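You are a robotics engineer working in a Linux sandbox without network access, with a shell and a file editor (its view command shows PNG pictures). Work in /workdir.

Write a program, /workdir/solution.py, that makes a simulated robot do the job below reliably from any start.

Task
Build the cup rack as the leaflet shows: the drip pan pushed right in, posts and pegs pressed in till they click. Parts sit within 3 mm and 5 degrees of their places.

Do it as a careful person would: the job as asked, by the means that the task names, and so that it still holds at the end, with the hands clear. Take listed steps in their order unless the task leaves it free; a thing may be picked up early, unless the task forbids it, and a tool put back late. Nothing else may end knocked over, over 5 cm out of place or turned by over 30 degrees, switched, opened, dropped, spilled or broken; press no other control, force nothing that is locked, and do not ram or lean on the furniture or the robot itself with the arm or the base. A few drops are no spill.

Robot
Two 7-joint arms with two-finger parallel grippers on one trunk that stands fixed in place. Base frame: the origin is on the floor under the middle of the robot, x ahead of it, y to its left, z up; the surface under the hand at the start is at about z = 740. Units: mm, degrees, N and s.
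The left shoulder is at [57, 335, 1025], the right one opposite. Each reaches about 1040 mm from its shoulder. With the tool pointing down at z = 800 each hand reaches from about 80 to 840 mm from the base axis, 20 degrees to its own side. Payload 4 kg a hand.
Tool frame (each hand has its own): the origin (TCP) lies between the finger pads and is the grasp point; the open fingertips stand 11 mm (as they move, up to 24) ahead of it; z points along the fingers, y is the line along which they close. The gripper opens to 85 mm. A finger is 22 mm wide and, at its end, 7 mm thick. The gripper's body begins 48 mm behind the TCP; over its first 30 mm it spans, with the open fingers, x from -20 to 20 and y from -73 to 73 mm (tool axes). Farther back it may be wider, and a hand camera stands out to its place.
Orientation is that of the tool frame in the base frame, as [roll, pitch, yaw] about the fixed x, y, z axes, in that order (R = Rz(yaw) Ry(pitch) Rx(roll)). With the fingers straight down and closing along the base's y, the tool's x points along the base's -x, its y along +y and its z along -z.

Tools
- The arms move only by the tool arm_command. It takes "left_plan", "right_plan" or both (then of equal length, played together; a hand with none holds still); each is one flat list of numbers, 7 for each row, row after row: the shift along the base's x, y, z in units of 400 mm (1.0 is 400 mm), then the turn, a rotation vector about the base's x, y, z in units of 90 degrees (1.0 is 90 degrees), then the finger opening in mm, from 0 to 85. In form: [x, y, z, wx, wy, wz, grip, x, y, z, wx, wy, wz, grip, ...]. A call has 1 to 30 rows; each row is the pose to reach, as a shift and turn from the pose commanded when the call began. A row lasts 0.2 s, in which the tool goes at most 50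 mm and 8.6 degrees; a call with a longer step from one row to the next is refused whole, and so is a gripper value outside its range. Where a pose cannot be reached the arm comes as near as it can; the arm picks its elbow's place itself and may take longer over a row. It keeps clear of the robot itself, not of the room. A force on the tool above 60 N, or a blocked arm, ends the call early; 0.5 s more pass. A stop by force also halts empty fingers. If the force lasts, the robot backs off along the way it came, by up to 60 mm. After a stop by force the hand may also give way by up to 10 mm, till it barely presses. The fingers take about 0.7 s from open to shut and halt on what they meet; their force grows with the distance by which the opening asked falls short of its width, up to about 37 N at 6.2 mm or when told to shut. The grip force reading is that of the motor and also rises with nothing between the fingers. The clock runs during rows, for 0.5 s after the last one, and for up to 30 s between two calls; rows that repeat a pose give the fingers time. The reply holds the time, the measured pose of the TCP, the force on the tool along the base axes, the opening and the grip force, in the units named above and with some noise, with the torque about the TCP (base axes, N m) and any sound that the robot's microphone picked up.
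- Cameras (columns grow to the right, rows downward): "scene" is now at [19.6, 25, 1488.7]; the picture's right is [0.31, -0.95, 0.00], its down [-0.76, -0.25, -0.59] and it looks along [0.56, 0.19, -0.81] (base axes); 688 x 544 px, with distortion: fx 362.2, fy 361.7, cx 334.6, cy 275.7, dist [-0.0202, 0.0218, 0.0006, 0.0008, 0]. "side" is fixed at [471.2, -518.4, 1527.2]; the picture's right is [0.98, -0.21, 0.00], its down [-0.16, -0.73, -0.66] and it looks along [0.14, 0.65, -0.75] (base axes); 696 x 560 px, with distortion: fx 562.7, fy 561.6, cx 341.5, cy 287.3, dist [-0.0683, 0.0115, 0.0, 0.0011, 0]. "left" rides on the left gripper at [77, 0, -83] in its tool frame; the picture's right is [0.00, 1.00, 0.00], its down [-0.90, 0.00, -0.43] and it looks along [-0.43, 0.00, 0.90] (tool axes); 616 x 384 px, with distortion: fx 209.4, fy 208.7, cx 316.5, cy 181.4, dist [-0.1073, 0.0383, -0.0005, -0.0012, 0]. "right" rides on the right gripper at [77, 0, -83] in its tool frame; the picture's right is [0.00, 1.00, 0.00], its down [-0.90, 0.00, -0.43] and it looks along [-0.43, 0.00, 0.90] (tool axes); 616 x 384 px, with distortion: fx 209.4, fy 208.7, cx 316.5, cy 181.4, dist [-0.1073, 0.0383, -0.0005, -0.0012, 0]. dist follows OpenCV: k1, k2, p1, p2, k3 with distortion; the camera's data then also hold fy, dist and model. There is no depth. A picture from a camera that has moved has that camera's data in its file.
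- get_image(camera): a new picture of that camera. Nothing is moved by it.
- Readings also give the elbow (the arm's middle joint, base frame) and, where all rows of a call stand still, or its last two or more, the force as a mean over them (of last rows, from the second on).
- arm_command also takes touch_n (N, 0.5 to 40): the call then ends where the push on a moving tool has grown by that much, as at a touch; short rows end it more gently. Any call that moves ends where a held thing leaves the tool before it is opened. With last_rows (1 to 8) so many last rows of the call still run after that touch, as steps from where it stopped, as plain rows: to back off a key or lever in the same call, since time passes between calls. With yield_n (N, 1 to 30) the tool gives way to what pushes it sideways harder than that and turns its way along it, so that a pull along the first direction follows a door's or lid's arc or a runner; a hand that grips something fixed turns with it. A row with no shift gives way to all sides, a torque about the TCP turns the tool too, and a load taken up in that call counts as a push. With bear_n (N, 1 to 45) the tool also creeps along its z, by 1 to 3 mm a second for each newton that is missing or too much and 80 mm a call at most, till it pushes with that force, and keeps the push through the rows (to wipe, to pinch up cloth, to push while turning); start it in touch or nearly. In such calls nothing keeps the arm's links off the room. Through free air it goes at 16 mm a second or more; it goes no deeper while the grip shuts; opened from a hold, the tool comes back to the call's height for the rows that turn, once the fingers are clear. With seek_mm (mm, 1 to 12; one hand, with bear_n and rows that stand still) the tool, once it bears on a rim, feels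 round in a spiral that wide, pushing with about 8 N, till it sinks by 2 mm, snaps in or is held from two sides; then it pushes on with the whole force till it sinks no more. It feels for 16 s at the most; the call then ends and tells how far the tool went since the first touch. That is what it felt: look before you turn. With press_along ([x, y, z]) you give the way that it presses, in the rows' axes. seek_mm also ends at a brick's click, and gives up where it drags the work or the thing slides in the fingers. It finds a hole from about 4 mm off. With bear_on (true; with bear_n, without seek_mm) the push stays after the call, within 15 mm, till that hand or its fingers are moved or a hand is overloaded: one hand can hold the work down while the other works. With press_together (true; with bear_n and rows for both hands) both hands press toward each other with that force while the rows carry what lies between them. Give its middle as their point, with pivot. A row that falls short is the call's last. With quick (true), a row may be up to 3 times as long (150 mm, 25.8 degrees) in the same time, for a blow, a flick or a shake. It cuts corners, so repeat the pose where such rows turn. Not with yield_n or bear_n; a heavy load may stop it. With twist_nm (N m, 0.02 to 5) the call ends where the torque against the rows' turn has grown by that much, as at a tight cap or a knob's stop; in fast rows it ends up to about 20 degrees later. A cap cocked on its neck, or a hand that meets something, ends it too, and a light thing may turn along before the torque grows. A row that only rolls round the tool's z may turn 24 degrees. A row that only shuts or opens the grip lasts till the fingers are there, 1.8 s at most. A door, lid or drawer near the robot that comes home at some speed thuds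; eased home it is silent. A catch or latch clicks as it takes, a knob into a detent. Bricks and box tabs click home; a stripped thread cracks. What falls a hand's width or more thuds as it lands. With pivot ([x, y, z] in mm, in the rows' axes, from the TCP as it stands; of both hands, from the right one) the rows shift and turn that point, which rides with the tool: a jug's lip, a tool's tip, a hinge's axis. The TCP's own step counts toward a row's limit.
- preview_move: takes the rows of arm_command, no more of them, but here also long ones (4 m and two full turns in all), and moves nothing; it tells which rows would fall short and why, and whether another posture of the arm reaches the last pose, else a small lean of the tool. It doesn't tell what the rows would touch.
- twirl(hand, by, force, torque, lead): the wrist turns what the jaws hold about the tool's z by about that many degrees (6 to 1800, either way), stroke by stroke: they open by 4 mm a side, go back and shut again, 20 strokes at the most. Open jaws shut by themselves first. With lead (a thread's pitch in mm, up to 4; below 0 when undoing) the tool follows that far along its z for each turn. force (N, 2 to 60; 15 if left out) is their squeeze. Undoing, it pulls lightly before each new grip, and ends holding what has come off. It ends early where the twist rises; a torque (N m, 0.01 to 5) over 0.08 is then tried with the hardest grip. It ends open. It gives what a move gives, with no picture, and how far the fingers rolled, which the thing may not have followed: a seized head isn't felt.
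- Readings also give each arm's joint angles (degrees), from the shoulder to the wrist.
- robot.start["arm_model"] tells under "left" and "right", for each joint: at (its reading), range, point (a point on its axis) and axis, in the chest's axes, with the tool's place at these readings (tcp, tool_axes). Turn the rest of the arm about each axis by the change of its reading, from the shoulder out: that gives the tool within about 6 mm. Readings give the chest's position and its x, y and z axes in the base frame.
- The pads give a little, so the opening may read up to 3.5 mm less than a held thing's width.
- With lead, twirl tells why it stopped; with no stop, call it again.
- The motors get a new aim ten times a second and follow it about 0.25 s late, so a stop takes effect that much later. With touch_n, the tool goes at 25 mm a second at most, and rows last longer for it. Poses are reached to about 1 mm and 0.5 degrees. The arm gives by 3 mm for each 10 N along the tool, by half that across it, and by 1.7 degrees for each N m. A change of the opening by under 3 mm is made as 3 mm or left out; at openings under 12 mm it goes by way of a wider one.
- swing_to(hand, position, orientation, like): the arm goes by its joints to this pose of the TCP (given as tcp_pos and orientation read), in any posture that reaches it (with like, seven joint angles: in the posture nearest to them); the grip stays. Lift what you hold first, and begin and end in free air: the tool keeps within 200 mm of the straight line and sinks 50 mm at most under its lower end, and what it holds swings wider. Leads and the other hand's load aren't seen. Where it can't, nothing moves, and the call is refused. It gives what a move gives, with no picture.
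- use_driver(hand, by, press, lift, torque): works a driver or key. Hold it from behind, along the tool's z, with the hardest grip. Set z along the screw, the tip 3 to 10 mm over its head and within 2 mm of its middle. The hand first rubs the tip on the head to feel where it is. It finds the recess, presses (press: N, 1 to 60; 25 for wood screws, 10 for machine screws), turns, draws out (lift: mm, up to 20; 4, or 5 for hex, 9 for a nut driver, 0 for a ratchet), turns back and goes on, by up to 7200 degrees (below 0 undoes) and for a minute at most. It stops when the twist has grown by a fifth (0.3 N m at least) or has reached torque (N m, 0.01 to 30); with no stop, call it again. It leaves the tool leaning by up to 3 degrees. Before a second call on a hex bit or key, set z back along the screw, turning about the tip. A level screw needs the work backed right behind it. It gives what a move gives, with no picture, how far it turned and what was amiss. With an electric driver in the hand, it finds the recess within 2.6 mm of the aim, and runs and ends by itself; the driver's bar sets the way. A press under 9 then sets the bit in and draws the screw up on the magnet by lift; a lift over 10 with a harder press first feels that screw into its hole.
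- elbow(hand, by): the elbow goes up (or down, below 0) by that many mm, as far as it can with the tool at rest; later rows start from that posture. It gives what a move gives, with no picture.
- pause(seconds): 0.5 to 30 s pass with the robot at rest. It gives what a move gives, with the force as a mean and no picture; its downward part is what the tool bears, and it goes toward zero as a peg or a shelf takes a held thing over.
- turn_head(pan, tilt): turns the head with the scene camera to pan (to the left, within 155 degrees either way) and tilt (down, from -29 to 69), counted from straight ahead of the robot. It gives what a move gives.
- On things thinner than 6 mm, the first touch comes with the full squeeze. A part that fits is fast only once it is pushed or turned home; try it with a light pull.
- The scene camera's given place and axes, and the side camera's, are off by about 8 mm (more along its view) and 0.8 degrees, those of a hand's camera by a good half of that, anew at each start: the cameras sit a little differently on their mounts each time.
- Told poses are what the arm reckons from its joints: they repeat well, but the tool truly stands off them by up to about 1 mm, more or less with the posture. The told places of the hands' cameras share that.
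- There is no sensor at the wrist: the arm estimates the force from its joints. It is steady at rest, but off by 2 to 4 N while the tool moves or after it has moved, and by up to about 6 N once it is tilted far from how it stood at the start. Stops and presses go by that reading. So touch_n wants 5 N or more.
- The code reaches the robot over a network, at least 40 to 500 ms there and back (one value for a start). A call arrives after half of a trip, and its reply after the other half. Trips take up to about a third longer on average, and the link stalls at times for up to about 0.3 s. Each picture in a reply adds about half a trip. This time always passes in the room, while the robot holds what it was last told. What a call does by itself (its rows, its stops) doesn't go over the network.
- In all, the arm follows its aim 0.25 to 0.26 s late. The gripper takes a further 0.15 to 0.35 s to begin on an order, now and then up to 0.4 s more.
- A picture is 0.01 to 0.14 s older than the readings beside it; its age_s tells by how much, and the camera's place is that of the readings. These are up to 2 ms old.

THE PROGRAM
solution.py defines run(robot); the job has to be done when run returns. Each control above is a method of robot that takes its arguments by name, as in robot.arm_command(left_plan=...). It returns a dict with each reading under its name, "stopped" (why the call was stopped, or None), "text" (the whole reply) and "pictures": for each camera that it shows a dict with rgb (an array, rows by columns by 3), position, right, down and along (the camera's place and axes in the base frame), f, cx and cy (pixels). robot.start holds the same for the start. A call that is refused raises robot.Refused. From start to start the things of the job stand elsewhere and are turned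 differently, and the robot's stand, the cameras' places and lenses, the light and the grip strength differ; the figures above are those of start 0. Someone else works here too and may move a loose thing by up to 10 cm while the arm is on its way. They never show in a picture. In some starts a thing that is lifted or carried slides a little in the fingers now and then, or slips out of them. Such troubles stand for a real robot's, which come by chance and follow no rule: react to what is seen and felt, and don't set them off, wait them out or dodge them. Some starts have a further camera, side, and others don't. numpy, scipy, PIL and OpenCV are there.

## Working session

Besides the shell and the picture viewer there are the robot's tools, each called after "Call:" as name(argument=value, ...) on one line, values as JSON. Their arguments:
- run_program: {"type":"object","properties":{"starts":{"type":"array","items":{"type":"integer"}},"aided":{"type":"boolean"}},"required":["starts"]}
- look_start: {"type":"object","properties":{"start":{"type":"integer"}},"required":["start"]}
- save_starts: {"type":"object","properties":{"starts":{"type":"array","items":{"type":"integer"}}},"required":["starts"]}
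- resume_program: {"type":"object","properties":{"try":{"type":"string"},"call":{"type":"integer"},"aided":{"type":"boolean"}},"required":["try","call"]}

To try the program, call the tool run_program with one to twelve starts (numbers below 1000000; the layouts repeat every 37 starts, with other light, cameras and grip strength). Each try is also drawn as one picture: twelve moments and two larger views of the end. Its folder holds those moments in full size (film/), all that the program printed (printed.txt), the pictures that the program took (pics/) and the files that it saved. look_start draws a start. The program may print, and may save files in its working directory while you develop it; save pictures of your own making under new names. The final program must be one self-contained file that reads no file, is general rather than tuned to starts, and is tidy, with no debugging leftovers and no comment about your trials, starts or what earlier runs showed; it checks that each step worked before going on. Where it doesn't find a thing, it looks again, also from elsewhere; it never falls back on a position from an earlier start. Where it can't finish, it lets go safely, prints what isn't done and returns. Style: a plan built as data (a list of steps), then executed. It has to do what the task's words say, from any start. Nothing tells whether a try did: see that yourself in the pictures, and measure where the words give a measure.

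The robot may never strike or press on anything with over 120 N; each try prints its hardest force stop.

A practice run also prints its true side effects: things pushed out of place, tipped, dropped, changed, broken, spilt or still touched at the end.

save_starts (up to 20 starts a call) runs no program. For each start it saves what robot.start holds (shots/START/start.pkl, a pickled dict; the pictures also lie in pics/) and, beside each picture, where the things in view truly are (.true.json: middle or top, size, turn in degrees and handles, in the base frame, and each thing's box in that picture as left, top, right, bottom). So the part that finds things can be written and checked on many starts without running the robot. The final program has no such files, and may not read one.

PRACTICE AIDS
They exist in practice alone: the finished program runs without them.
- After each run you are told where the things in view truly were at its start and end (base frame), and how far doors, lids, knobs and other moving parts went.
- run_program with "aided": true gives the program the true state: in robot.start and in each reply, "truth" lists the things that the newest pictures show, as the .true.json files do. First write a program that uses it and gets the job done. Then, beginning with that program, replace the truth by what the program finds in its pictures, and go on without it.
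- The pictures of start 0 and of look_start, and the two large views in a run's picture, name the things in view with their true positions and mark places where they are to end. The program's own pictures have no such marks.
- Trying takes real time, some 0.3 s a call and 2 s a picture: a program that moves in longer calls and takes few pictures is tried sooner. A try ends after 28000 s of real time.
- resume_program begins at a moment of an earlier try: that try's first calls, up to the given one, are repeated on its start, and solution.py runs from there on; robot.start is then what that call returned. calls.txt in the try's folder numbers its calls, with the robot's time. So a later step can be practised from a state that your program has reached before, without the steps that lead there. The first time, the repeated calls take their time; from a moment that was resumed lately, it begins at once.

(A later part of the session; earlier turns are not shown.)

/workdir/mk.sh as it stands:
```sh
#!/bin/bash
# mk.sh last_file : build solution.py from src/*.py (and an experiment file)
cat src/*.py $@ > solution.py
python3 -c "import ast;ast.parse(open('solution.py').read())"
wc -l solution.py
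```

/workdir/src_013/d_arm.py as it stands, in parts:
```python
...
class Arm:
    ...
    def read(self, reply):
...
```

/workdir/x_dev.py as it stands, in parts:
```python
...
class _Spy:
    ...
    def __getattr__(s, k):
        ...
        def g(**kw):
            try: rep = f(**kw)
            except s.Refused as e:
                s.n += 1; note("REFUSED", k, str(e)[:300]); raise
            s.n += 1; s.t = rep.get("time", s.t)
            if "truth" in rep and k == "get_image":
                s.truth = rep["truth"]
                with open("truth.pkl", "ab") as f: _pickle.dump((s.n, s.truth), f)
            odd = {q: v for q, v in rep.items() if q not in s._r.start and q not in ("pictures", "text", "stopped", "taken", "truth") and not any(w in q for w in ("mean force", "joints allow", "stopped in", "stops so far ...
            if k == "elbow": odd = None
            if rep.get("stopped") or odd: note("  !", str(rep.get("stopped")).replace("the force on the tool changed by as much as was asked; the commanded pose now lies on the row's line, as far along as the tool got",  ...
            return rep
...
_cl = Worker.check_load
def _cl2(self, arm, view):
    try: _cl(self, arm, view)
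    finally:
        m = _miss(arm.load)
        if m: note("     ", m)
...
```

```bash
cd /workdir && sed -i 's|with open("truth.pkl", "ab") as f: _pickle.dump((s.n, s.truth), f)|with open("truth.pkl", "ab") as fh: _pickle.dump((s.n, s.truth), fh)|' x_dev.py && ./mk.sh x_dev.py && cat src/a_geom.py src/b_hand.py | cut -c1-260
```

```text
1992 solution.py
import collections
import contextlib
import copy
import functools

import cv2
import numpy as np
from numpy.linalg import inv
from scipy.sparse import coo_matrix
from scipy.sparse.csgraph import dijkstra
from scipy.spatial import ConvexHull, KDTree
from scipy.spatial.transform import Rotation

# ----------------------------------------------------------------------------
# Poses (4 x 4 matrices; mm and degrees)
# ----------------------------------------------------------------------------


def pose(shift=(0, 0, 0), turn=(0, 0, 0)):
    """The pose with this origin and this rotation vector."""
    T = np.eye(4)
    T[:3, :3] = cv2.Rodrigues(np.radians(np.asarray(turn, float)))[0]
    T[:3, 3] = shift
    return T


def at(x=0, y=0, z=0, yaw=0):
    return pose((x, y, z), (0, 0, yaw))


def apply(T, points):
    return np.asarray(points, float) @ T[:3, :3].T + T[:3, 3]


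def turn_of(T):
    return Rotation.from_matrix(T[:3, :3]).as_rotvec(degrees=True)


def yaw_of(T):
    return np.degrees(np.arctan2(T[1, 0], T[0, 0]))


def wrap(angle):
    return (angle + 180) % 360 - 180


def norm(v):
    return float(np.linalg.norm(v))


def unit(v):
    v = np.asarray(v, float)
    return v / np.maximum(np.linalg.norm(v, axis=-1, keepdims=True), 1e-9)


def shifted(T, shift):
    """The same pose, moved along the base axes."""
    return pose(shift) @ T


def turned(T, turn, about=None):
    """The same pose, turned about base axes through a point (its origin by default)."""
    about = T[:3, 3] if about is None else np.asarray(about, float)
    return pose(about, turn) @ pose(-about) @ T


def gap(A, B):
    """Distance and angle between two poses."""
    return norm(A[:3, 3] - B[:3, 3]), norm(turn_of(inv(A) @ B))


# ----------------------------------------------------------------------------
# Solid models: unions of convex pieces, with the edges that a camera can see
# ----------------------------------------------------------------------------


class Piece:
    """A convex solid. `lines` are its straight edges, `rings` its round ones."""

    def __init__(self, corners, lines=(), rings=(), side=None):
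        self.corners = np.array(corners, float)
        self.lines, self.rings, self.side = list(lines), list(rings), side


def prism(outline, axis, low, high):
    """A convex outline, drawn out along an axis (0, 1, 2) from low to high."""
    ends = [np.insert(np.array(outline, float), axis, level, axis=1) for level in (low, high)]
    lines = [(e[i - 1], e[i]) for e in ends for i in range(len(e))] + list(zip(*ends))
    return Piece(np.vstack(ends), lines)


def box(x, y, z):
    return prism([(x[0], y[0]), (x[1], y[0]), (x[1], y[1]), (x[0], y[1])], 2, *z)


def rod(radius, z, x=0, y=0, bore=None):
    """An upright cylinder, with the mouth of a bore in its top if given."""
    a = np.linspace(0, 2 * np.pi, 16, endpoint=False)
    corners = [(x + radius * np.cos(t), y + radius * np.sin(t), level) for level in z for t in a]
    rings = [(x, y, level, radius) for level in z]
    if bore:
        rings.append((x, y, z[1], bore))
    return Piece(corners, rings=rings, side=(x, y, z[0], z[1], radius))


class Model:
    def __init__(self, pieces, spacing=4.0):
        self.pieces = pieces
        self.corners = np.vstack([p.corners for p in pieces])
        planes = [np.unique(ConvexHull(p.corners).equations.round(6), axis=0) for p in pieces]
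        self.planes = np.vstack(planes)
        self.first = np.cumsum([0] + [len(p) for p in planes[:-1]])
        self.spacing = spacing
        self.points, self.tangents = self._edges()
        self.sides = self._sides()
        self.low, self.high = self.corners.min(axis=0), self.corners.max(axis=0)
        self.middle, self.radius = (self.low + self.high) / 2, norm(self.high - self.low) / 2

    def _along(self, length):
        n = max(1, round(length / self.spacing))
        return (np.arange(n) + 0.5) / n

    def _edges(self):
        points, tangents = [np.zeros((0, 3))], [np.zeros((0, 3))]
        for piece in self.pieces:
            for a, b in piece.lines:
                if norm(b - a) > 3.5:
                    t = self._along(norm(b - a))
                    points.append(a + t[:, None] * (b - a))
                    tangents.append(np.tile(unit(b - a), (len(t), 1)))
        points, tangents = np.vstack(points), np.vstack(tangents)
        # A seam between flush pieces has solid on exactly half of its sides, or on all.
        u = unit(np.cross(tangents, [0.31, 0.52, 0.79]))
        v = np.cross(tangents, u)
        around = np.linspace(0, 2 * np.pi, 16, endpoint=False)
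        solid = np.mean([self.depth(points + 0.3 * (np.cos(a) * u + np.sin(a) * v)) > 0
                         for a in around], axis=0)
        real = (solid < 0.47) | ((solid > 0.6) & (solid < 0.9))
        points, tangents = [points[real]], [tangents[real]]
        for piece in self.pieces:
            for x, y, z, r in piece.rings:
                a = 2 * np.pi * self._along(4 * np.pi * r)
                points.append(np.c_[x + r * np.cos(a), y + r * np.sin(a), z + 0 * a])
                tangents.append(np.c_[-np.sin(a), np.cos(a), 0 * a])
        return np.vstack(points), np.vstack(tangents)

    def _sides(self):
        rows = [(x, y, z0 + t * (z1 - z0), r)
                for x, y, z0, z1, r in (p.side for p in self.pieces if p.side)
                for t in self._along(1.5 * abs(z1 - z0)) if abs(z1 - z0) > 3.5]
        return np.array(rows).reshape(-1, 4)

    def depth(self, points):
        """How far inside the solid each point is (below zero: at least that far outside)."""
        d = points @ self.planes[:, :3].T + self.planes[:, 3]
        return -np.maximum.reduceat(d, self.first, axis=1).min(axis=1)

    def clearance(self, points, enough=25.0):
        """About how far the nearest of the points is from the solid."""
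        near = points[((points > self.low - enough) & (points < self.high + enough)).all(axis=1)]
        return min(enough, -self.depth(near).max()) if len(near) else enough

    def hides(self, eye, points, margin=-0.25):
        """Which of the points the solid, grown by margin, hides from the eye."""
        hidden = np.linalg.norm(np.cross(unit(points - eye), self.middle - eye), axis=1) < self.radius + 4
        normals = self.planes[:, :3].astype(np.float32)
        start = (normals @ eye + self.planes[:, 3] - margin).astype(np.float32)
        rate = (points[hidden] - eye).astype(np.float32) @ normals.T
        rate[np.abs(rate) < 1e-6] = 1e-6
        t = -start / rate
        enter = np.maximum.reduceat(np.where(rate < 0, t, 0), self.first, axis=1)
        leave = np.minimum.reduceat(np.where(rate > 0, t, 1), self.first, axis=1)
        hidden[hidden] = (np.maximum(enter, 0) < np.minimum(leave, 1)).any(axis=1)
        return hidden

    def skin(self):
        """Points a few millimetres apart all over the solid."""
        points = [self.corners, self.points]
        for piece in self.pieces:
            for a, b, c in piece.corners[ConvexHull(piece.corners).simplices]:
                n = int(max(norm(a - b), norm(b - c), norm(c - a)) / 7) + 1
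                i, j = np.triu_indices(n + 1)
                points.append(a + np.outer(i / n, b - a) + np.outer(1 - j / n, c - a))
        points = np.vstack(points)
        return points[np.unique((points / 6).round(), axis=0, return_index=True)[1]]

    def core(self):
        """Points well inside the solid."""
        points = np.random.default_rng(0).uniform(self.low, self.high, (20000, 3))
        return points[self.depth(points) > 0.9][:150]

    def outline(self, eye):
        """All edge points with their tangents, the flanks of the cylinders included."""
        centre, r = self.sides[:, :3], self.sides[:, 3:]
        to_eye = (eye - centre) * [1, 1, 0]
        cos = np.clip(r / np.maximum(np.linalg.norm(to_eye, axis=1, keepdims=True), 1e-6), 0, 1)
        u = unit(to_eye)
        v = np.cross([0, 0, 1], u) * np.sqrt(1 - cos ** 2)
        flanks = np.vstack([centre + r * (u * cos + v), centre + r * (u * cos - v)])
        return (np.vstack([self.points, flanks]),
                np.vstack([self.tangents, np.tile([0, 0, 1.0], (len(flanks), 1))]))

# ----------------------------------------------------------------------------
# The gripper (tool frame)
# ----------------------------------------------------------------------------

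FULL_OPENING = 85.0
DOWN = np.diag([-1.0, 1.0, -1.0, 1.0])      # fingers down, the camera on the robot's side


def tip_reach(opening):
    """How far the fingertips stand ahead of the TCP; they swing forward as they shut."""
    return np.sqrt(57.5 ** 2 - (opening / 2 - 5.7) ** 2) - 33.0


@functools.lru_cache(maxsize=None)
def _fingers_model(opening):
    half, tip = opening / 2, tip_reach(opening)
    pieces = [rod(38, (-140, -76)), box((-20, 20), (-32, 32), (-100, -63))]
    for s in (1, -1):
        pad = [(half, tip), (half + 7.5, tip), (half + 12, tip - 8), (half + 13, tip - 38), (half, tip - 38)]
        knuckle = [(half + 1, tip - 38), (half + 13, tip - 34), (half + 32, tip - 46), (half + 32, tip - 57),
                   (half + 1, tip - 50)]
        inner = [(half + 1, tip - 42), (half + 13, tip - 42), (20, -80), (7, -80)]
        outer = [(half + 20, tip - 50), (half + 32, tip - 50), (64 + 0.2 * half, -66 - 0.45 * half),
                 (46 + 0.2 * half, -78 - 0.35 * half)]
        for outline, width in ((pad, 11), (knuckle, 13.5), (inner, 19.5), (outer, 13.5)):
            pieces.append(prism([(s * y, z) for y, z in outline], 0, -width, width))
    return Model(pieces)


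def fingers_model(opening):
    return _fingers_model(2 * round(opening / 2))


@functools.lru_cache(maxsize=None)
def hand_model(opening):
    """The whole hand with its camera and the wrist."""
    return Model(fingers_model(opening).pieces + [
        box((-17, 17), (-20, 20), (-80, -48)), box((62, 99), (-15, 15), (-116, -83)),
        box((-55, -31), (-15, 15), (-122, -82)), box((30, 80), (-48, 48), (-175, -145)),
        box((-42, 42), (-42, 42), (-355, -140))], spacing=12)
```

Call:
run_program(starts=[0], aided=true)

```text
start 0: the program ran to its end; ended at 88 s after 50 calls; force stops 0; side effects: cr drip is still touched; picture: runs/015_start0/film.png
truly, at the start (base frame, mm): cup rack base middle [553.0, 250.0, 768.0], turned -135.0 degrees; drip pan middle [724.0, -65.0, 755.0], turned -90.0 degrees; saucer comb middle [807.0, 556.0, 763.0], turned 22.0 degrees; chopstick holder middle [775.0, -207.0, 780.0], turned 83.0 degrees; divider middle [488.0, 34.0, 789.0], turned -97.0 degrees; upper tier middle [572.0, 607.0, 752.0], turned 85.0 degrees; carrying bar middle [718.0, 361.0, 757.0], turned 178.0 degrees; carrying bar middle [746.0, 188.0, 757.0], turned 5.0 degrees; rack post middle [599.0, -38.0, 816.0], turned 93.0 degrees; rack post middle [602.0, -98.0, 816.0], turned 93.0 degrees; rack post middle [605.0, -158.0, 816.0], turned 93.0 degrees; rack post middle [609.0, -218.0, 816.0], turned 93.0 degrees; cup peg middle [479.0, -68.0, 748.0], turned 54.0 degrees; cup peg middle [451.0, -114.0, 748.0], turned 139.0 degrees; cup peg middle [473.0, -195.0, 748.0], turned -166.0 degrees; post block middle [582.0, -129.0, 752.0], turned -87.0 degrees
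truly, at the end (base frame, mm): cup rack base middle [400.0, 120.0, 768.0], turned -140.0 degrees; drip pan middle [307.0, 231.0, 762.0], turned -140.0 degrees; saucer comb middle [807.0, 556.0, 763.0], turned 22.0 degrees; chopstick holder middle [775.0, -207.0, 780.0], turned 83.0 degrees; divider middle [488.0, 34.0, 789.0], turned -97.0 degrees; upper tier middle [572.0, 607.0, 752.0], turned 85.0 degrees; carrying bar middle [718.0, 361.0, 757.0], turned 178.0 degrees; carrying bar middle [746.0, 188.0, 757.0], turned 5.0 degrees; rack post middle [599.0, -38.0, 816.0], turned 93.0 degrees; rack post middle [602.0, -98.0, 816.0], turned 93.0 degrees; rack post middle [605.0, -158.0, 816.0], turned 93.0 degrees; rack post middle [609.0, -218.0, 816.0], turned 93.0 degrees; cup peg middle [479.0, -68.0, 748.0], turned 54.0 degrees; cup peg middle [451.0, -114.0, 748.0], turned 139.0 degrees; cup peg middle [473.0, -195.0, 748.0], turned -166.0 degrees; slotted block middle [488.0, 34.0, 752.0], turned -97.0 degrees
~~~~~~^^^^^^^^^^^^^
  File "solution.py", line 1980, in _do2
    _do(self, step)
    ~~~^^^^^^^^^^^^
  File "solution.py", line 1845, in do
    self.fit_in(leg, step, host, seats[leg.goal])
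    ~~~~~~~~~~~^^^^^^^^^^^^^^^^^^^^^^^^^^^^^^^^^^
  File "solution.py", line 1724, in fit_in
    self.enter(arm, grip, step, host, seat)
    ~~~~~~~~~~^^^^^^^^^^^^^^^^^^^^^^^^^^^^^
  File "solution.py", line 1701, in enter
    self.check_load(arm, view, knocked=spots is not SPOTS[0])
    ~~~~~~~~~~~~~~~^^^^^^^^^^^^^^^^^^^^^^^^^^^^^^^^^^^^^^^^^^
TypeError: _cl2() got an unexpected keyword argument 'knocked'
```

```bash
cd /workdir && python3 - <<'E'
s=open('x_dev.py').read()
s=s.replace("def _cl2(self, arm, view):\n    try: _cl(self, arm, view)","def _cl2(self, arm, view, **kw):\n    try: return _cl(self, arm, view, **kw)")
open('x_dev.py','w').write(s)
E
./mk.sh x_dev.py && cat src/c_vision.py src/d_arm.py | cut -c1-260
```

```text
1992 solution.py

# ----------------------------------------------------------------------------
# Pictures, and fitting models to their edges
# ----------------------------------------------------------------------------


class View:
    """A picture with the pose of its camera, and of the hand that carries the camera."""

    def __init__(self, picture, tool=None, opening=None):
        self.rgb = np.ascontiguousarray(picture["rgb"][:, :, :3])
        self.size = np.array(self.rgb.shape[1::-1])
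        self.focal = np.array([picture["f"], picture.get("fy", picture["f"])], float)
        self.centre = np.array([picture["cx"], picture["cy"]], float)
        self.lens = np.array([[self.focal[0], 0, self.centre[0]], [0, self.focal[1], self.centre[1]], [0, 0, 1]])
        self.dist = np.array(picture.get("dist", np.zeros(5)), float)
        self.told = np.eye(4)
        axes = np.array([picture["right"], picture["down"], picture["along"]], float).T
        self.told[:3, :3] = Rotation.from_matrix(axes).as_matrix()
        self.told[:3, 3] = picture["position"]
        self.camera = self.told
        self.tool, self.opening = tool, opening
        self.tone = cv2.GaussianBlur(self.rgb.astype(np.float32), (0, 0), 0.5)
        self.colours = None

    @property
    def eye(self):
        return self.camera[:3, 3]

    def pixels(self, local):
        """Pixel places of points given in the camera's frame."""
        z = np.maximum(local[..., 2], 1.0)
        x, y = local[..., 0] / z, local[..., 1] / z
        k1, k2, p1, p2, k3 = self.dist
        r2 = np.minimum(x * x + y * y, 6.0)
        radial = 1 + r2 * (k1 + r2 * (k2 + r2 * k3))
        u = x * radial + 2 * p1 * x * y + p2 * (r2 + 2 * x * x)
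        v = y * radial + 2 * p2 * x * y + p1 * (r2 + 2 * y * y)
        return np.stack([u, v], axis=-1) * self.focal + self.centre

    def project(self, points):
        return self.pixels(apply(inv(self.camera), points))

    def inside(self, uv, border=3):
        return ((uv > border) & (uv < self.size - 1 - border)).all(axis=-1)

    def shows(self, points, blockers):
        """Which of the points lie in the picture, hidden neither by the fingers nor by a (model, pose, margin)."""
        local = apply(inv(self.camera), points)
        shown = (local[:, 2] > 15) & self.inside(self.pixels(local))
        for model, T, margin in [(fingers_model(self.opening), self.tool, 1.0), *blockers]:
            shown[shown] = ~model.hides(apply(inv(T), self.eye), apply(inv(T), points[shown]), margin)
        return shown

    def edge_points(self, model, T, others=()):
        """The model's edge points (own frame) that show in this picture when it is at T."""
        points, tangents = model.outline(apply(inv(T), self.eye))
        shown = self.shows(apply(T, points), [(model, T, -0.25)] + [(m, U, 0.3) for m, U in others])
        return points[shown], tangents[shown]

    def edges_near(self, uv, along, reach):
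        """Places (pixels across the edge) and strengths of the best edges near each point."""
        across = along[:, ::-1] * [-1, 1]
        steps = np.arange(-reach - 1, reach + 1.01, 0.5)
        profile = 0
        for slide in (-1.0, 0.0, 1.0):
            grid = (uv + slide * along)[:, None] + steps[None, :, None] * across[:, None]
            profile = profile + cv2.remap(self.tone, grid.astype(np.float32), None,
                                          cv2.INTER_CUBIC, borderMode=cv2.BORDER_REPLICATE)
        slope = (profile[:, 2:] - profile[:, :-2]) / 3
        grey = slope.mean(axis=2)
        g = np.sqrt(grey ** 2 + 3 * ((slope - grey[..., None]) ** 2).sum(axis=2))
        left, mid, right = g[:, :-2], g[:, 1:-1], g[:, 2:]
        level = profile[:, 2:-2].mean(axis=2) / 3 + 25
        peak = np.where((mid > left) & (mid >= right), mid / level, 0)
        place = steps[2:-2] + 0.25 * (left - right) / np.minimum(left - 2 * mid + right, -1e-9)
        best = np.argsort(-peak, axis=1)[:, :4]
        peak, place = np.take_along_axis(peak, best, 1), np.take_along_axis(place, best, 1)
        strength = peak ** 2 / (peak ** 2 + EDGE_CONTRAST ** 2)
        return np.where(peak > 0, place, 0), strength, across


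EDGE_CONTRAST = 0.045


class Match:
    """A model's visible edge points in one picture, with the picture's edges near them."""

    def __init__(self, view, model, T, reach, others=()):
        self.view = view
        points, tangents = view.edge_points(model, T, others)
        uv = view.project(apply(T, points))
        step = view.project(apply(T, points + 0.5 * tangents)) - uv
        length = np.linalg.norm(step, axis=1)
        keep = length > 0.04
        self.points, self.uv = points[keep], uv[keep]
        self.weight = np.minimum(1.0, length[keep] * model.spacing * 0.7)
        self.place, self.strength = np.zeros((2, 0, 4))
        self.across = np.zeros((0, 2))
        if keep.any():
            self.place, self.strength, self.across = view.edges_near(self.uv, unit(step[keep]), reach)

    def offsets(self, in_camera):
        """How far each point has moved across its edge with the model at this pose."""
        return ((self.view.pixels(apply(in_camera, self.points)) - self.uv) * self.across).sum(axis=1)

    def pull(self, offsets, width):
        """Where each point is drawn to, relative to its present place, and how strongly."""
        miss = self.place - offsets[:, None]
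        like = self.strength * np.exp(-0.5 * (miss / width) ** 2)
        total = like.sum(axis=1)
        return (like * miss).sum(axis=1) / (total + 1e-9), self.weight * total / (total + 0.15)

    def support(self, offsets, width=0.9):
        miss = self.place - offsets[:, None]
        return (self.strength * np.exp(-0.5 * (miss / width) ** 2)).max(axis=1, initial=0)


def adjust(scene, spread, reaches, others=()):
    """Finds the parameters at which models lie on the pictures' edges.

    scene(x) lists (view, camera pose, model, model pose); spread is what is known of x
    beforehand (zero mean). Gives x, its covariance and the share of edges that were found.
    """
    spread = np.asarray(spread, float)
    x = np.zeros(len(spread))

    def in_cameras(x):
        return [inv(camera) @ T for _, camera, _, T in scene(x)]

    for reach in reaches:
        matches, shown = [], scene(x)
        for view, camera, model, T in shown:
            view.camera = camera
            fellows = [(m, U) for v, _, m, U in shown if v is view and U is not T]
            matches.append(Match(view, model, T, reach, fellows + list(others)))
        before = np.concatenate([m.offsets(U) for m, U in zip(matches, in_cameras(x))])
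        rates = np.array([np.concatenate([m.offsets(U) for m, U in zip(matches, in_cameras(x + 0.05 * e))])
                          - before for e in np.eye(len(x))]).T / 0.05
        cuts = np.cumsum([len(m.points) for m in matches])[:-1]
        change = np.zeros(len(x))
        for width in np.maximum(0.55, reach * np.array([0.6, 0.6, 0.45, 0.45, 0.35, 0.35, 0.3])):
            pulls = [m.pull(o, width) for m, o in zip(matches, np.split(rates @ change, cuts))]
            miss, weight = (np.concatenate(column) for column in zip(*pulls))
            information = (rates.T * weight) @ rates + np.diag(spread ** -2)
            change += np.linalg.solve(information, rates.T @ (weight * miss) - (x + change) / spread ** 2)
        x += change
    support = np.concatenate([m.support(o) for m, o in zip(matches, np.split(rates @ change, cuts))])
    weight = np.concatenate([m.weight for m in matches])
    return x, np.linalg.inv(information), float(support @ weight / (weight.sum() + 8))


class Fit:
    """Models that move as one, fitted to pictures from a first guess.

    members and others (which may hide them) are lists of (model, pose). spread says how far
    the guess may be off along and about the axes of frame. `motion` leads from it to the fit.
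    """

    def __init__(self, members, views, frame, spread, reaches=(5, 3, 2, 2), others=()):
        back = inv(frame)

        def scene(x):
            motion = frame @ pose(x[:3], x[3:]) @ back
            return [(view, view.camera, model, motion @ T) for view in views for model, T in members]

        self.change, covariance, self.score = adjust(scene, spread, reaches, others)
        self.motion = frame @ pose(self.change[:3], self.change[3:]) @ back
        self.pose, self.error = self.motion @ members[0][1], np.sqrt(np.diag(covariance))

# ----------------------------------------------------------------------------
# The arms
# ----------------------------------------------------------------------------

ROW_SHIFT, ROW_TURN, CALL_ROWS = 48.0, 8.3, 30
EASY_POSTURE = np.array([0.0, 45, 0, 80, 0, 60, 0])
EASY_LOW = np.array([-120.0, -15, -170, 14, -150, 12, -165])
EASY_HIGH = np.array([120.0, 110, 170, 135, 150, 112, 165])


def between(A, B, step=ROW_SHIFT):
    """Poses one row apart on the straight line from A (left out) to B."""
    turn, shift = turn_of(B @ inv(A)), B[:3, 3] - A[:3, 3]
    rows = int(np.ceil(max(norm(shift) / step, norm(turn) / ROW_TURN, 1e-3)))
    return [shifted(turned(A, turn * s), shift * s) for s in np.arange(1, rows + 1) / rows]


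def rows_along(poses, step=ROW_SHIFT):
    """Poses one row apart along a path, its first pose left out."""
    fine = [T for A, B in zip(poses, poses[1:]) for T in between(A, B, 8)]
    rows = [poses[0]]
    for T, beyond in zip(fine, fine[1:]):
        shift, turn = gap(rows[-1], beyond)
        if shift > step or turn > ROW_TURN:
            rows.append(T)
    return rows[1:] + fine[-1:]


class Arm:
    def __init__(self, robot, name):
        self.robot, self.name = robot, name
        self.side = 1 if name == "left" else -1
        start, model = robot.start, robot.start["arm_model"][name]
        chest = pose(start["chest position"])
        chest[:3, :3] = np.transpose(start["chest axes"])
        self.zero = np.array(model["at"], float)
        self.pivots = apply(chest, model["point"])
        self.axes = unit(np.array(model["axis"]) @ chest[:3, :3].T)
        self.zero_tool = pose(model["tcp"], Rotation.from_matrix(np.transpose(model["tool_axes"]))
                              .as_rotvec(degrees=True))
        self.zero_tool = chest @ self.zero_tool
        self.hand_length = norm(self.zero_tool[:3, 3] - self.pivots[5])
        self.length = norm(self.pivots[3] - self.pivots[1]) + norm(self.pivots[5] - self.pivots[3])
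        self.grip = FULL_OPENING
        self.load, self.hold = None, None       # the thing in the fingers, and its pose in the tool frame
        self.clicked = self.slipped = False     # since they were last cleared
        self.read(start)
        self.mount = inv(self.tool) @ View(start["pictures"][name]).told
        self.mount_error = np.eye(4)

    def read(self, reply):
        self.reply = reply
        self.tool = pose(reply[self.name + "_tcp_pos"])
        self.tool[:3, :3] = Rotation.from_euler("xyz", reply[self.name + "_orientation"], degrees=True).as_matrix()
        self.joints = np.array(reply[self.name + "_joint angles"], float)
        self.force = np.array(reply[self.name + "_contact_force"], float)
        self.opening = float(reply[self.name + "_opening"])
        self.clicked |= "snap" in str(reply.get("heard"))
        self.slipped |= "left the tool" in str(reply.get("stopped"))

    # Kinematics, for many postures at once

    def forward(self, joints):
        """Tool poses, and the pivots and axes of the joints."""
        T = np.tile(np.eye(4), (len(joints), 1, 1))
        pivots, axes = [], []
        for pivot, axis, angle in zip(self.pivots, self.axes, (joints - self.zero).T):
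            pivots.append(T[:, :3, :3] @ pivot + T[:, :3, 3])
            axes.append(T[:, :3, :3] @ axis)
            T[:, :3, :3] = T[:, :3, :3] @ Rotation.from_rotvec(np.outer(angle, axis), degrees=True).as_matrix()
            T[:, :3, 3] = pivots[-1] - T[:, :3, :3] @ pivot
        return T @ self.zero_tool, np.stack(pivots, axis=1), np.stack(axes, axis=1)

    def postures(self, tools):
        """Joint angles (elbow up) for tool poses, and by how many degrees each clears its limits."""
        tools, free = np.array(tools), [0, 1, 3, 4, 5]
        joints = np.tile(EASY_POSTURE, (len(tools), 1))
        for _ in range(22):
            T, pivots, axes = self.forward(joints)
            z = T[:, None, :3, 2]
            miss = np.c_[(tools[:, :3, 3] - T[:, :3, 3]) / 300, np.cross(T[:, :3, 2], tools[:, :3, 2])]
            rates = np.concatenate([np.cross(axes, T[:, None, :3, 3] - pivots) / 300,
                                    axes - z * (axes * z).sum(axis=2, keepdims=True)], axis=2)[:, free]
            step = np.linalg.solve(rates @ rates.transpose(0, 2, 1) + 2e-3 * np.eye(5), rates @ miss[..., None])
            step = np.degrees(step[..., 0])
            joints[:, free] += step * np.minimum(1, 20 / (np.abs(step).max(axis=1, keepdims=True) + 1e-9))
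            joints[:, 3] = np.maximum(joints[:, 3], 5)
        roll = np.arctan2((np.cross(T[:, :3, 0], tools[:, :3, 0]) * axes[:, 6]).sum(axis=1),
                          (T[:, :3, 0] * tools[:, :3, 0]).sum(axis=1))
        joints[:, 6] = np.degrees(roll)
        ease = np.minimum(joints - EASY_LOW, EASY_HIGH - joints).min(axis=1)
        off_shoulder = np.linalg.norm(pivots[:, 5, :2] - self.pivots[1, :2] * [1, -1], axis=1) - 190
        off_trunk = pivots[:, 5, 0] - 130
        ease = np.minimum(ease, np.minimum(off_shoulder, off_trunk) / 3)
        return joints, np.where(np.linalg.norm(miss, axis=1) < 0.01, ease, -99)

    def sweep(self, goal, shares=np.linspace(0, 1, 40)):
        """Poses at these shares of the way to goal, as the joints would lead, but evenly rising."""
        ends = self.postures([self.tool, goal])[0]
        ends[0, 6] = self.joints[6] + wrap(ends[0, 6] - self.joints[6])
        poses = self.forward(ends[0] + shares[:, None] * (ends[1] - ends[0]))[0]
        poses[:, 2, 3] = self.tool[2, 3] + shares * (goal - self.tool)[2, 3]
        poses[shares == 0], poses[shares == 1] = self.tool, goal
        return poses

    def level_sweep(self, goal, shares):
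        """The same, but turning about the vertical and tilting no more than it has to."""
        poses = self.sweep(goal)
        yaw = sum(turn_of(B @ inv(A))[2] for A, B in zip(poses, poses[1:]))
        tilt = turn_of(at(yaw=-yaw) @ goal @ inv(self.tool))
        poses = self.sweep(goal, shares)
        poses[:, :3, :3] = [(at(yaw=s * yaw) @ pose(turn=s * tilt) @ self.tool)[:3, :3] for s in shares]
        return poses

    # Commands

    def rows(self, poses):
        return [float(v) for T in poses for v in
                (*(T[:3, 3] - self.tool[:3, 3]) / 400, *turn_of(T @ inv(self.tool)) / 90, self.grip)]

    def follow(self, poses, **options):
        return follow({self: poses}, **options)

    def move(self, *goals, step=ROW_SHIFT, **options):
        """Straight lines through the goals. Tells whether the tool went all the way."""
        legs = zip((self.tool,) + goals, goals)
        return self.follow([T for A, B in legs for T in between(A, B, step=step)], **options)

    def swing(self, goal):
        """Goes to goal by the joints, into the easy posture."""
        try:
            self.read(self.robot.swing_to(
                hand=self.name, position=goal[:3, 3].tolist(), like=self.postures([goal])[0][0].tolist(),
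                orientation=Rotation.from_matrix(goal[:3, :3]).as_euler("xyz", degrees=True).tolist()))
        except self.robot.Refused:
            return False
        return max(gap(self.tool, goal)) < 4

    def raise_elbow(self):
        if abs(self.joints[2]) > 30:
            self.read(self.robot.elbow(hand=self.name, by=150))
            note("elbow", self.joints)

        self.grip = float(opening)
        self.follow([self.tool])

    def look(self):
        view = View(self.robot.get_image(camera=self.name)["pictures"][self.name], opening=self.opening)
        view.arm, view.tool = self, view.told @ inv(self.mount)
        view.camera = view.told @ self.mount_error
        self.last_view = view
        return view

    def preview(self, tool):
        """A stand-in for the picture that the hand would take at this pose."""
        view = copy.copy(self.last_view)
        view.tool, view.camera, view.opening = tool, tool @ self.mount @ self.mount_error, self.opening
        return view

    def carried(self, tool):
        return [(self.load.kind.model, tool @ self.hold)] if self.load else []


def follow(paths, **options):
    """Plays a list of poses for each arm. Tells whether nothing stopped them."""
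    length = max(len(poses) for poses in paths.values())
    paths = {arm: poses + poses[-1:] * (length - len(poses)) for arm, poses in paths.items()}
    robot, done = next(iter(paths)).robot, 0
    while done < length:
        end = done + 1
        while end < min(length, done + CALL_ROWS) and all(gap(a.tool, p[end])[1] < 170 for a, p in paths.items()):
            end += 1
        reply = robot.arm_command(**{a.name + "_plan": a.rows(p[done:end]) for a, p in paths.items()}, **options)
        for arm in paths:
            arm.read(reply)
        if reply["stopped"] or any(max(gap(arm.tool, poses[end - 1])) > 4 for arm, poses in paths.items()):
            return False
        done = end
    return True
```

```bash
cd /workdir && cat src/e_parts.py src/f_search.py | cut -c1-260
```

```text
# ----------------------------------------------------------------------------
# The parts of the kit, each in its own frame: upright, its foot at z = 0
# ----------------------------------------------------------------------------

TABLE = 740.0
CORNERS = [(108, 58), (-108, 58), (108, -58), (-108, -58)]
SOCKETS = [60, 0, -60]


def both(low, high):
    """A range and its mirror image."""
    return (low, high), (-high, -low)


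def base_pieces():
    return ([rod(11.9, (0, 56), x, y, bore=7.6) for x, y in CORNERS]
            + [box(x, (-58, 58), (0, 52)) for x in both(96.1, 98.9)]
            + [box((-98.9, 98.9), (55.2, 58), (0, 52)), box((-98.9, 98.9), (-58, -55.2), (24, 52)),
               box((-96.1, 96.1), (-55.2, 55.2), (24, 27.5)), box((-96, 96), (-70, 58), (0, 3.5))])


def pan_pieces():
    return ([box(x, (-49.3, 69.2), (0, 13.5)) for x in both(84.3, 86.8)]
            + [box((-86.8, 86.8), y, (0, 13.5)) for y in ((-49.3, -47.2), (66.7, 69.2))]
            + [box((-86.8, 86.8), (-49.3, 69.2), (0, 2)), box((-19.8, 19.8), (-69, -65), (0, 30)),
               box((-19.8, 19.8), (-65, -49.3), (0, 3.7))])


def comb_pieces():
    fin = [(-44, 1), (44, 1), (33.7, 39), (27, 46), (-27, 46), (-33.7, 39)]
    return ([box((-94.8, 94.8), y, (0, 2.6)) for y in both(44.4, 53.7)]
            + [prism(fin, 0, 34 * k - 1.9, 34 * k + 1.9) for k in range(-2, 3)])


def holder_pieces():
    return ([box(x, (-43, 43), (0, 80)) for x in ((-19.5, -16.9), (23.9, 26.5))]
            + [box((-19.5, 26.5), y, (0, 80)) for y in both(40.5, 43)]
            + [box(x, y, (2, 78)) for x in ((-16.9, -13), (20, 23.9)) for y in both(2.2, 5.2)]
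            + [box((-19.5, 26.5), (-43, 43), (0, 3)), box((-27, -19.5), (-38, 38), (48, 50.4)),
               box((-27, -25), (-38, 38), (30, 50.4))])


def divider_pieces():
    return [box((-19.4, 19.4), (-1.5, 1.5), (0, 90))]


def post_pieces():
    return [rod(5.3, (0, 1.5)), rod(6.8, (1.5, 20)), rod(9.5, (20, 105)), rod(6.1, (105, 142.5)),
            rod(4.6, (142.5, 144))]


def tier_pieces():
    return ([rod(11.8, (0, 24), x, y, bore=6.7) for x, y in CORNERS]
            + [box(x, (-57.9, 57.9), (0, 24)) for x in both(96, 98.8)]
            + [box((-98.8, 98.8), y, (0, 24)) for y in both(55.1, 57.9)]
            + [box((-96, 96), (-55.1, 55.1), (0, 3.3))] + [rod(9.8, (3.3, 20), x, 0, bore=5.4) for x in SOCKETS])


def peg_pieces():
    return [rod(5, (0, 14.5)), rod(9, (14.5, 17)), rod(6.5, (17, 62.5)), rod(5, (62.5, 64))]


def bar_pieces():
    return [rod(11.5, (0, 23), 0, y) for y in (58, -58)] + [box((-5.8, 5.8), (-63.8, 63.8), (23, 34))]


POST_HOLES = [(x, 22) for x in (-90, -30, 30, 90)]
PEG_HOLES = [(x, -24) for x in SOCKETS]


def post_block_pieces():
    return [box((-108, 108), (-42, 42), (0, 24))] + [rod(5.3, (23.9, 24.1), x, y) for x, y in PEG_HOLES]


def divider_block_pieces():
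    return [box((-30, 30), y, (0, 24)) for y in both(2, 20)]


class Grip:
    """A way to hold a part: the tool's pose in the part's frame.

    The pads close along `closing` (degrees round z) on `point`, where the part is `width` thick,
    and reach `sink` below it. The tool leans by `lean` about the closing line. For more reach it
    may come tipped by `tip` across that line; the part then squares itself with the pads.
    A hold that is not `firm` lets the part swivel when it is pushed.
    """

    def __init__(self, point, closing, width, sink, lean=0, tip=0, cost=0.0, room=16):
        a = np.radians(lean)
        behind_tip = (sink - 11 * abs(np.sin(a))) / np.cos(a)
        self.pose, square = (at(*point, closing - 90) @ pose(turn=(angle, 0, 0)) @ pose(turn=(0, lean, 0)) @ DOWN
                             @ at(z=behind_tip - tip_reach(width)) for angle in (tip, 0))
        self.hold = inv(square)
        self.width, self.opening, self.cost = width, min(FULL_OPENING, width + room), cost
        self.firm = True


def grips(point, closing, width, sink, leans=(0, 16, -16, 32, -32), **options):
    """The same hold with the hand either way round, at several leans."""
    return [Grip(point, closing + half, width, sink, lean, **options) for half in (0, 180) for lean in leans]


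def lying_grips(rest, holds):
    """Holds that are described for a part as it lies on the table."""
    for grip in holds:
        grip.pose, grip.hold, grip.firm = inv(rest) @ grip.pose, grip.hold @ rest, False
    return holds


def slants(point, width, sink, **options):
    """Holds across a part that lies with its head toward -x, from which it can be stood up."""
    return [Grip(point, closing, width, sink, side * lean, **options)
            for closing, side in ((270, 1), (90, -1)) for lean in (0, 32, 45, 58)]


class Kind:
    """What is known of a part beforehand.

    rests: how it may lie on the table. twins: turns that leave it the same.
    mixups: other poses that look much the same in a picture.
    """

    def __init__(self, name, pieces, colour=None, grips=(), rests=(np.eye(4),), twins=(0,), mixups=(), marks=None,
                 relay_rests=None):
        self.name, self.model, self.colour = name, Model(pieces), colour
        self.relay_rests = rests[:1] if relay_rests is None else relay_rests
        self.rests, self.twins, self.mixups = rests, [at(yaw=a) for a in twins], mixups
        self.marks, self.all_grips = Model(marks) if marks else self.model, grips

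    def grips(self):
        return [g for g in self.all_grips if hand_model(g.opening).clearance(apply(inv(g.pose), self.model.skin)) > 1.5]

    def templates(self):
        return [Template(self.marks, rest, self.colour, 360 if len(self.twins) != 2 else 180) for rest in self.rests]


def half_turn(x=0, y=0):
    return at(x, y, 0, 180) @ at(-x, -y)


GREY, GREEN, WOOD, GREY_SPOT = range(4)
PEG_LYING = pose((0, 0, 8.2), (0, -93, 0)) @ at(z=-32)
POST_LYING = pose((0, 0, 9.5), (0, -90, 0)) @ at(z=-72)
DIVIDER_FLAT = pose((0, 0, 1.5), (0, -90, 0)) @ at(z=-45, yaw=90)
ALL_ROUND = range(0, 360, 30)

BASE = Kind("base", base_pieces(), GREY, mixups=[half_turn()],
            grips=[g for y in (56.6, -56.6) for g in grips((0, y, 40), 90, 2.7, 11, (0, 16, -16))])
PAN = Kind("drip pan", pan_pieces(), GREY, mixups=[half_turn(0, 9.8)],
           grips=grips((0, -67, 23), 90, 4, 7, room=12) + grips((0, -67, 21), 0, 39, 12, cost=3)
           + [g for x in (85.3, -85.3) for g in grips((x, 5, 9), 0, 2.1, 5, cost=5)]
           + [g for x, y in ((0, 68), (48, -48.3), (-48, -48.3)) for g in grips((x, y, 9), 90, 2.1, 5, cost=5)])
COMB = Kind("saucer comb", comb_pieces(), GREEN, twins=(0, 180), mixups=[at(34), at(-34)],
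            grips=[g for k in range(-2, 3) for g in grips((34 * k, 0, 32), 0, 3.8, 14, cost=3 * abs(k))]
            + grips((0, 0, 36), 90, 72, 9, cost=10))
HOLDER = Kind("chopstick holder", holder_pieces(), GREY, mixups=[half_turn(3.5)],
              grips=grips((3.5, 0, 68), 0, 46, 12)
              + [g for y in (41.8, -41.8) for g in grips((3.5, y, 70), 90, 2.5, 10, (0, 16, -16, 28, -28, 38, -38), cost=2)])
DIVIDER = Kind("divider", divider_pieces(), GREEN, twins=(0, 180), rests=[at(z=4), DIVIDER_FLAT],
               relay_rests=[DIVIDER_FLAT],
               grips=grips((0, 0, 82), 90, 3, 8, room=14)
               + lying_grips(DIVIDER_FLAT, slants((-30, 0, 2), 38.8, 1.2)))
POST = Kind("post", post_pieces(), GREY_SPOT, twins=ALL_ROUND, rests=[POST_LYING], mixups=[pose((0, 0, 125), (180, 0, 0))],
            grips=[g for a in (0, 45, 90, 135) for g in grips((0, 0, 124), a, 12, 17, (0, 16, -16))]
            + lying_grips(POST_LYING, slants((-5, 0, 9.5), 19, 7.5)))
TIER = Kind("upper tier", tier_pieces(), GREY, twins=(0, 180),
            grips=[g for a in (0, 90) for g in grips((0, 0, 13), a, 20, 8, (0, 16, -16))])
PEG = Kind("peg", peg_pieces(), GREEN, twins=ALL_ROUND, mixups=[pose((0, 0, 64), (180, 0, 0))],
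           rests=[PEG_LYING, at(z=9.5), at()], relay_rests=[at(), PEG_LYING],
           grips=[g for a in (0, 45, 90, 135) for g in grips((0, 0, 48), a, 13, 14, (0, 12, -12))]
           + lying_grips(PEG_LYING, slants((-12, 0, 7.5), 13, 6, room=12)
                         + [g for x in (-25, 6) for g in grips((x, 0, 7.5), 90, 13, 6, (0,), cost=5, room=9)]
                         + [g for y in (7, -7) for g in grips((0, y, 8), 0, 64, 6, (0,), cost=10, room=12)]))
BAR = Kind("carrying bar", bar_pieces(), GREY, twins=(0, 180),
           grips=grips((0, 0, 28), 0, 11.6, 11)
           + [g for tip in (14, -14) for g in grips((0, 0, 28), 0, 11.6, 11, (0,), tip=tip, cost=15)])
POST_BLOCK = Kind("post block", post_block_pieces(), GREY_SPOT, mixups=[half_turn(0, 22), at(60), at(-60)],
                  marks=[rod(r, (z - 3, z + 1), x, y) for x, y in POST_HOLES for r, z in ((8, 108), (5, 146))])
DIVIDER_BLOCK = Kind("divider block", divider_block_pieces())

HOLDER_SEAT = at(119.5, 0, 5)
PAN_SEAT, PAN_WAY = at(0, -14.6, 4), (0, -130, 0)

# ----------------------------------------------------------------------------
# Finding things on the table by colour and shape
# ----------------------------------------------------------------------------

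CELL, LAYER = 4.0, 8.0
GRID_CORNER, GRID_SIZE = np.array([120.0, -720.0]), (240, 400)


def ramp(value, low, high):
    return np.clip((value - low) / (high - low), 0, 1)


def chroma(view):
    tone = cv2.GaussianBlur(view.tone, (0, 0), 0.6) + 3
    return np.log(tone[..., [0, 2]] / tone[..., 1:2])


def wood_chroma(views):
    """The table's colour as this camera shows it: the commonest warm one."""
    c = np.vstack([chroma(view)[:170:3, ::3].reshape(-1, 2) for view in views])
    c = c[c[:, 0] - c[:, 1] > 0.3]
    mode = np.median(c, axis=0)
    for _ in range(8):
        mode = c[np.linalg.norm(c - mode, axis=1) < 0.1].mean(axis=0)
    return mode


def colours(view):
    """How grey, green and wooden each pixel is."""
    if view.colours is None:
        c = chroma(view) - view.arm.wood
        green = ramp(-c.sum(axis=2), 0.25, 0.5)
        grey = ramp(c[..., 1] - c[..., 0], 0.3, 0.5) * (1 - green)
        wood = (1 - green - grey) * (1 - ramp(c[..., 0], 0.15, 0.25))
        view.colours = np.dstack([grey, green, wood]).astype(np.float32)
    return view.colours


def colour_match(kind, T, views, others):
    """How well the pictures show a green part's colour where it should be (at most 1)."""
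    if kind.colour != GREEN:
        return 1.0
    shown = [np.ones(5)]
    for view in views:
        points = apply(T, kind.model.core)
        u, v = view.project(points[view.shows(points, [(m, U, 1.0) for m, U in others])]).round().astype(int).T
        shown.append(colours(view)[v, u, GREEN])
    return min(1.0, 0.15 + np.concatenate(shown).mean())


def colour_maps(view):
    """Grey, green and wood in the undistorted picture, times a weight, and that weight."""
    maps = cv2.undistort(np.pad(colours(view), ((0, 0), (0, 0), (0, 1)), constant_values=1), view.lens, view.dist)
    u, v = np.meshgrid(np.arange(2, view.size[0], 4), np.arange(2, view.size[1], 4))
    rays = np.c_[u.ravel(), v.ravel(), np.ones(u.size)] @ np.linalg.inv(view.lens).T
    ends = apply(inv(view.tool) @ view.camera, 300 * rays)
    hand = fingers_model(view.opening).hides(apply(inv(view.tool), view.eye), ends, 3.0)
    weight = ramp(-unit(rays) @ view.camera[2, :3], 0.3, 0.9) * ~hand
    weight = cv2.erode(weight.reshape(u.shape).astype(np.float32), np.ones((3, 3)))
    return maps * cv2.resize(weight, tuple(view.size))[..., None]


def colour_space(views, layers):
    """For each cell over the table, the share of the pictures that show each colour through it."""
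    sums = np.zeros((layers, *GRID_SIZE, 4), np.float32)
    for view in views:
        maps, to_camera = colour_maps(view), inv(view.camera)
        for k in range(layers):
            origin = apply(to_camera, [*GRID_CORNER, TABLE + LAYER * k])
            H = view.lens @ np.c_[CELL * to_camera[:3, 1], CELL * to_camera[:3, 0], origin]
            sums[k] += cv2.warpPerspective(maps, H, GRID_SIZE[::-1], flags=cv2.WARP_INVERSE_MAP | cv2.INTER_LINEAR)
    return np.moveaxis(sums[..., :3] / (sums[..., 3:] + 0.05), 3, 0)


def footprint(model, T, margin=0.0):
    """The cells of the table that lie under a model, or within margin of those."""
    cells = (apply(T, model.corners)[:, :2] - GRID_CORNER) / CELL
    mask = np.ones(GRID_SIZE, np.uint8)
    cv2.fillConvexPoly(mask, cv2.convexHull(cells[:, ::-1].round().astype(np.int32)), 0)
    return cv2.distanceTransform(mask, cv2.DIST_L2, 5) * CELL <= margin


class Template:
    """Points in and round a model that rests on the table: the first show its colour, the others not.

    span: after how many degrees of turn it looks the same.
    """

    def __init__(self, model, rest, colour, span):
        self.rest, self.colour, self.span = rest, colour, span
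        corners = apply(rest, model.corners)
        self.radius = np.linalg.norm(corners[:, :2], axis=1).max()
        points = np.random.default_rng(0).uniform(corners.min(axis=0) - 12, corners.max(axis=0) + 12, (40000, 3))
        points[:, 2] = np.maximum(0, (points[:, 2] / LAYER).round()) * LAYER
        depth = model.depth(apply(inv(rest), points))

        def covered(points):
            """From how many of eight sides the model shows at each point."""
            eyes = [np.array([230 * np.cos(a), 230 * np.sin(a), 500]) for a in np.radians(range(0, 360, 45))]
            return sum(model.hides(apply(inv(rest), eye), apply(inv(rest), eye + (points - eye) * 501
                                                                / (500 - points[:, 2:])), 0.5) for eye in eyes)

        inner, outer = points[depth > -0.5][:600], points[(depth < -5) & (depth > -10)][:1500]
        rim = covered(inner + [3, 3, 0]) + covered(inner - [3, 3, 0]) < 16
        self.inner = np.vstack([inner[rim][:150], inner[-50:]])
        self.outer = outer[covered(outer) <= 5][:200]

    def search(self, space, allowed, count):
        """The best few places as (score, pose), with the model's origin over an allowed cell."""
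        pad = int(self.radius / CELL) + 6
        if self.colour == GREY_SPOT:
            own = np.array([cv2.morphologyEx(layer, cv2.MORPH_TOPHAT, np.ones((6, 6))) for layer in space[GREY]])
        else:
            own = space[self.colour] ** 3
        own, bare = (np.pad((100 * share).astype(np.int16), ((0, 0), (pad, pad), (pad, pad)))
                     for share in (own, 1 - (1 - space[WOOD]) ** 3))
        peaks = []
        for yaw in np.linspace(0, self.span, int(np.ceil(self.span / np.clip(500 / self.radius, 4, 12))), False):
            score = allowed.astype(np.float32)
            for points, shown, power in ((self.inner, own, 1), (self.outer, bare, 1.4)):
                total = np.zeros(GRID_SIZE, np.int16)
                for i, j, k in (apply(at(yaw=yaw), points) / [CELL, CELL, LAYER] + [pad, pad, 0]).round().astype(int):
                    total += shown[k, i:i + GRID_SIZE[0], j:j + GRID_SIZE[1]]
                score *= (total.astype(np.float32) / (100 * len(points))) ** power
            top = (score == cv2.dilate(score, np.ones((7, 7)))) & (score > 0.05)
            peaks += [(float(score[i, j]), *(GRID_CORNER + CELL * np.array([i, j])), yaw) for i, j in np.argwhere(top)]
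        best = []
        for peak in sorted(peaks, reverse=True):
            if all(np.hypot(peak[1] - b[1], peak[2] - b[2]) > 16
                   or abs(wrap((peak[3] - b[3]) * 360 / self.span)) * self.span / 360 > 45 for b in best):
                best.append(peak)
                if len(best) == count:
                    break
        return [(score, at(x, y, TABLE, yaw) @ self.rest) for score, x, y, yaw in best]


def table_top(space):
    """The cells that the table covers, whatever stands on them."""
    wood = cv2.morphologyEx((space[WOOD, 0] > 0.7).astype(np.uint8), cv2.MORPH_OPEN, np.ones((5, 5)))
    _, labels, stats, _ = cv2.connectedComponentsWithStats(wood)
    cells = np.argwhere((labels > 0) & (stats[labels, cv2.CC_STAT_AREA] > 150))
    return cv2.fillConvexPoly(np.zeros(GRID_SIZE, np.uint8), cv2.convexHull(cells[:, ::-1].astype(np.int32)), 1) > 0


def calibrate(views, things):
    """Finds how each hand's camera sits on its mount, from (model, pose) of things on the table."""
    arms = list({view.arm: 0 for view in views})
    pairs = [(view, k) for k, (model, T) in enumerate(things) for view in best_views(views, model, T, 9)]

    def mount_error(x, arm):
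        i = 6 * arms.index(arm)
        return arm.mount_error @ pose(x[i:i + 3], x[i + 3:i + 6])

    def scene(x):
        errors = {arm: mount_error(x, arm) for arm in arms}
        poses = [shifted(turned(T, (0, 0, yaw)), (dx, dy, 0))
                 for (_, T), (dx, dy, yaw) in zip(things, x[6 * len(arms):].reshape(-1, 3))]
        return [(view, view.told @ errors[view.arm], things[k][0], poses[k]) for view, k in pairs]

    x, _, score = adjust(scene, [4, 4, 4, 0.5, 0.5, 0.5] * len(arms) + [8, 8, 5] * len(things), (7, 5, 4, 3, 2, 2))
    for arm in arms:
        arm.mount_error = mount_error(x, arm)
    for view in views:
        view.camera = view.told @ view.arm.mount_error
    return score


def best_views(views, model, T, count):
    """The pictures in which a model shows largest and least hidden."""
    points, worth = apply(T, model.corners[::3]), []
    for view in views:
        worth.append(view.shows(points, []).mean() ** 2 * 350 / np.linalg.norm(points - view.eye, axis=1).mean())
    return [views[k] for k in np.argsort(worth)[::-1][:count] if worth[k] > 0.2]
```

Call:
run_program(starts=[0], aided=true)

```text
start 0: the program ran to its end; ended at 757 s after 410 calls; force stops 0; side effects: none; picture: runs/016_start0/film.png
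truly, at the start (base frame, mm): cup rack base middle [553.0, 250.0, 768.0], turned -135.0 degrees; drip pan middle [724.0, -65.0, 755.0], turned -90.0 degrees; saucer comb middle [807.0, 556.0, 763.0], turned 22.0 degrees; chopstick holder middle [775.0, -207.0, 780.0], turned 83.0 degrees; divider middle [488.0, 34.0, 789.0], turned -97.0 degrees; upper tier middle [572.0, 607.0, 752.0], turned 85.0 degrees; carrying bar middle [718.0, 361.0, 757.0], turned 178.0 degrees; carrying bar middle [746.0, 188.0, 757.0], turned 5.0 degrees; rack post middle [599.0, -38.0, 816.0], turned 93.0 degrees; rack post middle [602.0, -98.0, 816.0], turned 93.0 degrees; rack post middle [605.0, -158.0, 816.0], turned 93.0 degrees; rack post middle [609.0, -218.0, 816.0], turned 93.0 degrees; cup peg middle [479.0, -68.0, 748.0], turned 54.0 degrees; cup peg middle [451.0, -114.0, 748.0], turned 139.0 degrees; cup peg middle [473.0, -195.0, 748.0], turned -166.0 degrees; post block middle [582.0, -129.0, 752.0], turned -87.0 degrees
truly, at the end (base frame, mm): cup rack base middle [403.0, 118.0, 768.0], turned -140.0 degrees; drip pan middle [393.0, 130.0, 759.0], turned -140.0 degrees; saucer comb middle [391.0, 109.0, 806.0], turned -140.0 degrees; chopstick holder middle [775.0, -207.0, 780.0], turned 83.0 degrees; divider middle [488.0, 34.0, 789.0], turned -97.0 degrees; upper tier middle [572.0, 607.0, 752.0], turned 85.0 degrees; carrying bar middle [718.0, 361.0, 757.0], turned 178.0 degrees; carrying bar middle [746.0, 188.0, 757.0], turned 5.0 degrees; rack post middle [599.0, -38.0, 816.0], turned 93.0 degrees; rack post middle [602.0, -98.0, 816.0], turned 93.0 degrees; rack post middle [605.0, -158.0, 816.0], turned 93.0 degrees; rack post middle [609.0, -218.0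, 816.0], turned 93.0 degrees; cup peg middle [479.0, -68.0, 748.0], turned 54.0 degrees; cup peg middle [451.0, -114.0, 748.0], turned 139.0 degrees; cup peg middle [473.0, -195.0, 748.0], turned -166.0 degrees; sealing ring middle [544.0, -445.0, 754.0], turned 90.0 degrees
Not done: saucer comb
Not done: chopstick holder
Not done: divider
Not done: post
Not done: post
Not done: post
Not done: post
Not done: upper tier
Not done: peg
Not done: peg
Not done: peg
Not done: carrying bar
Not done: carrying bar
```

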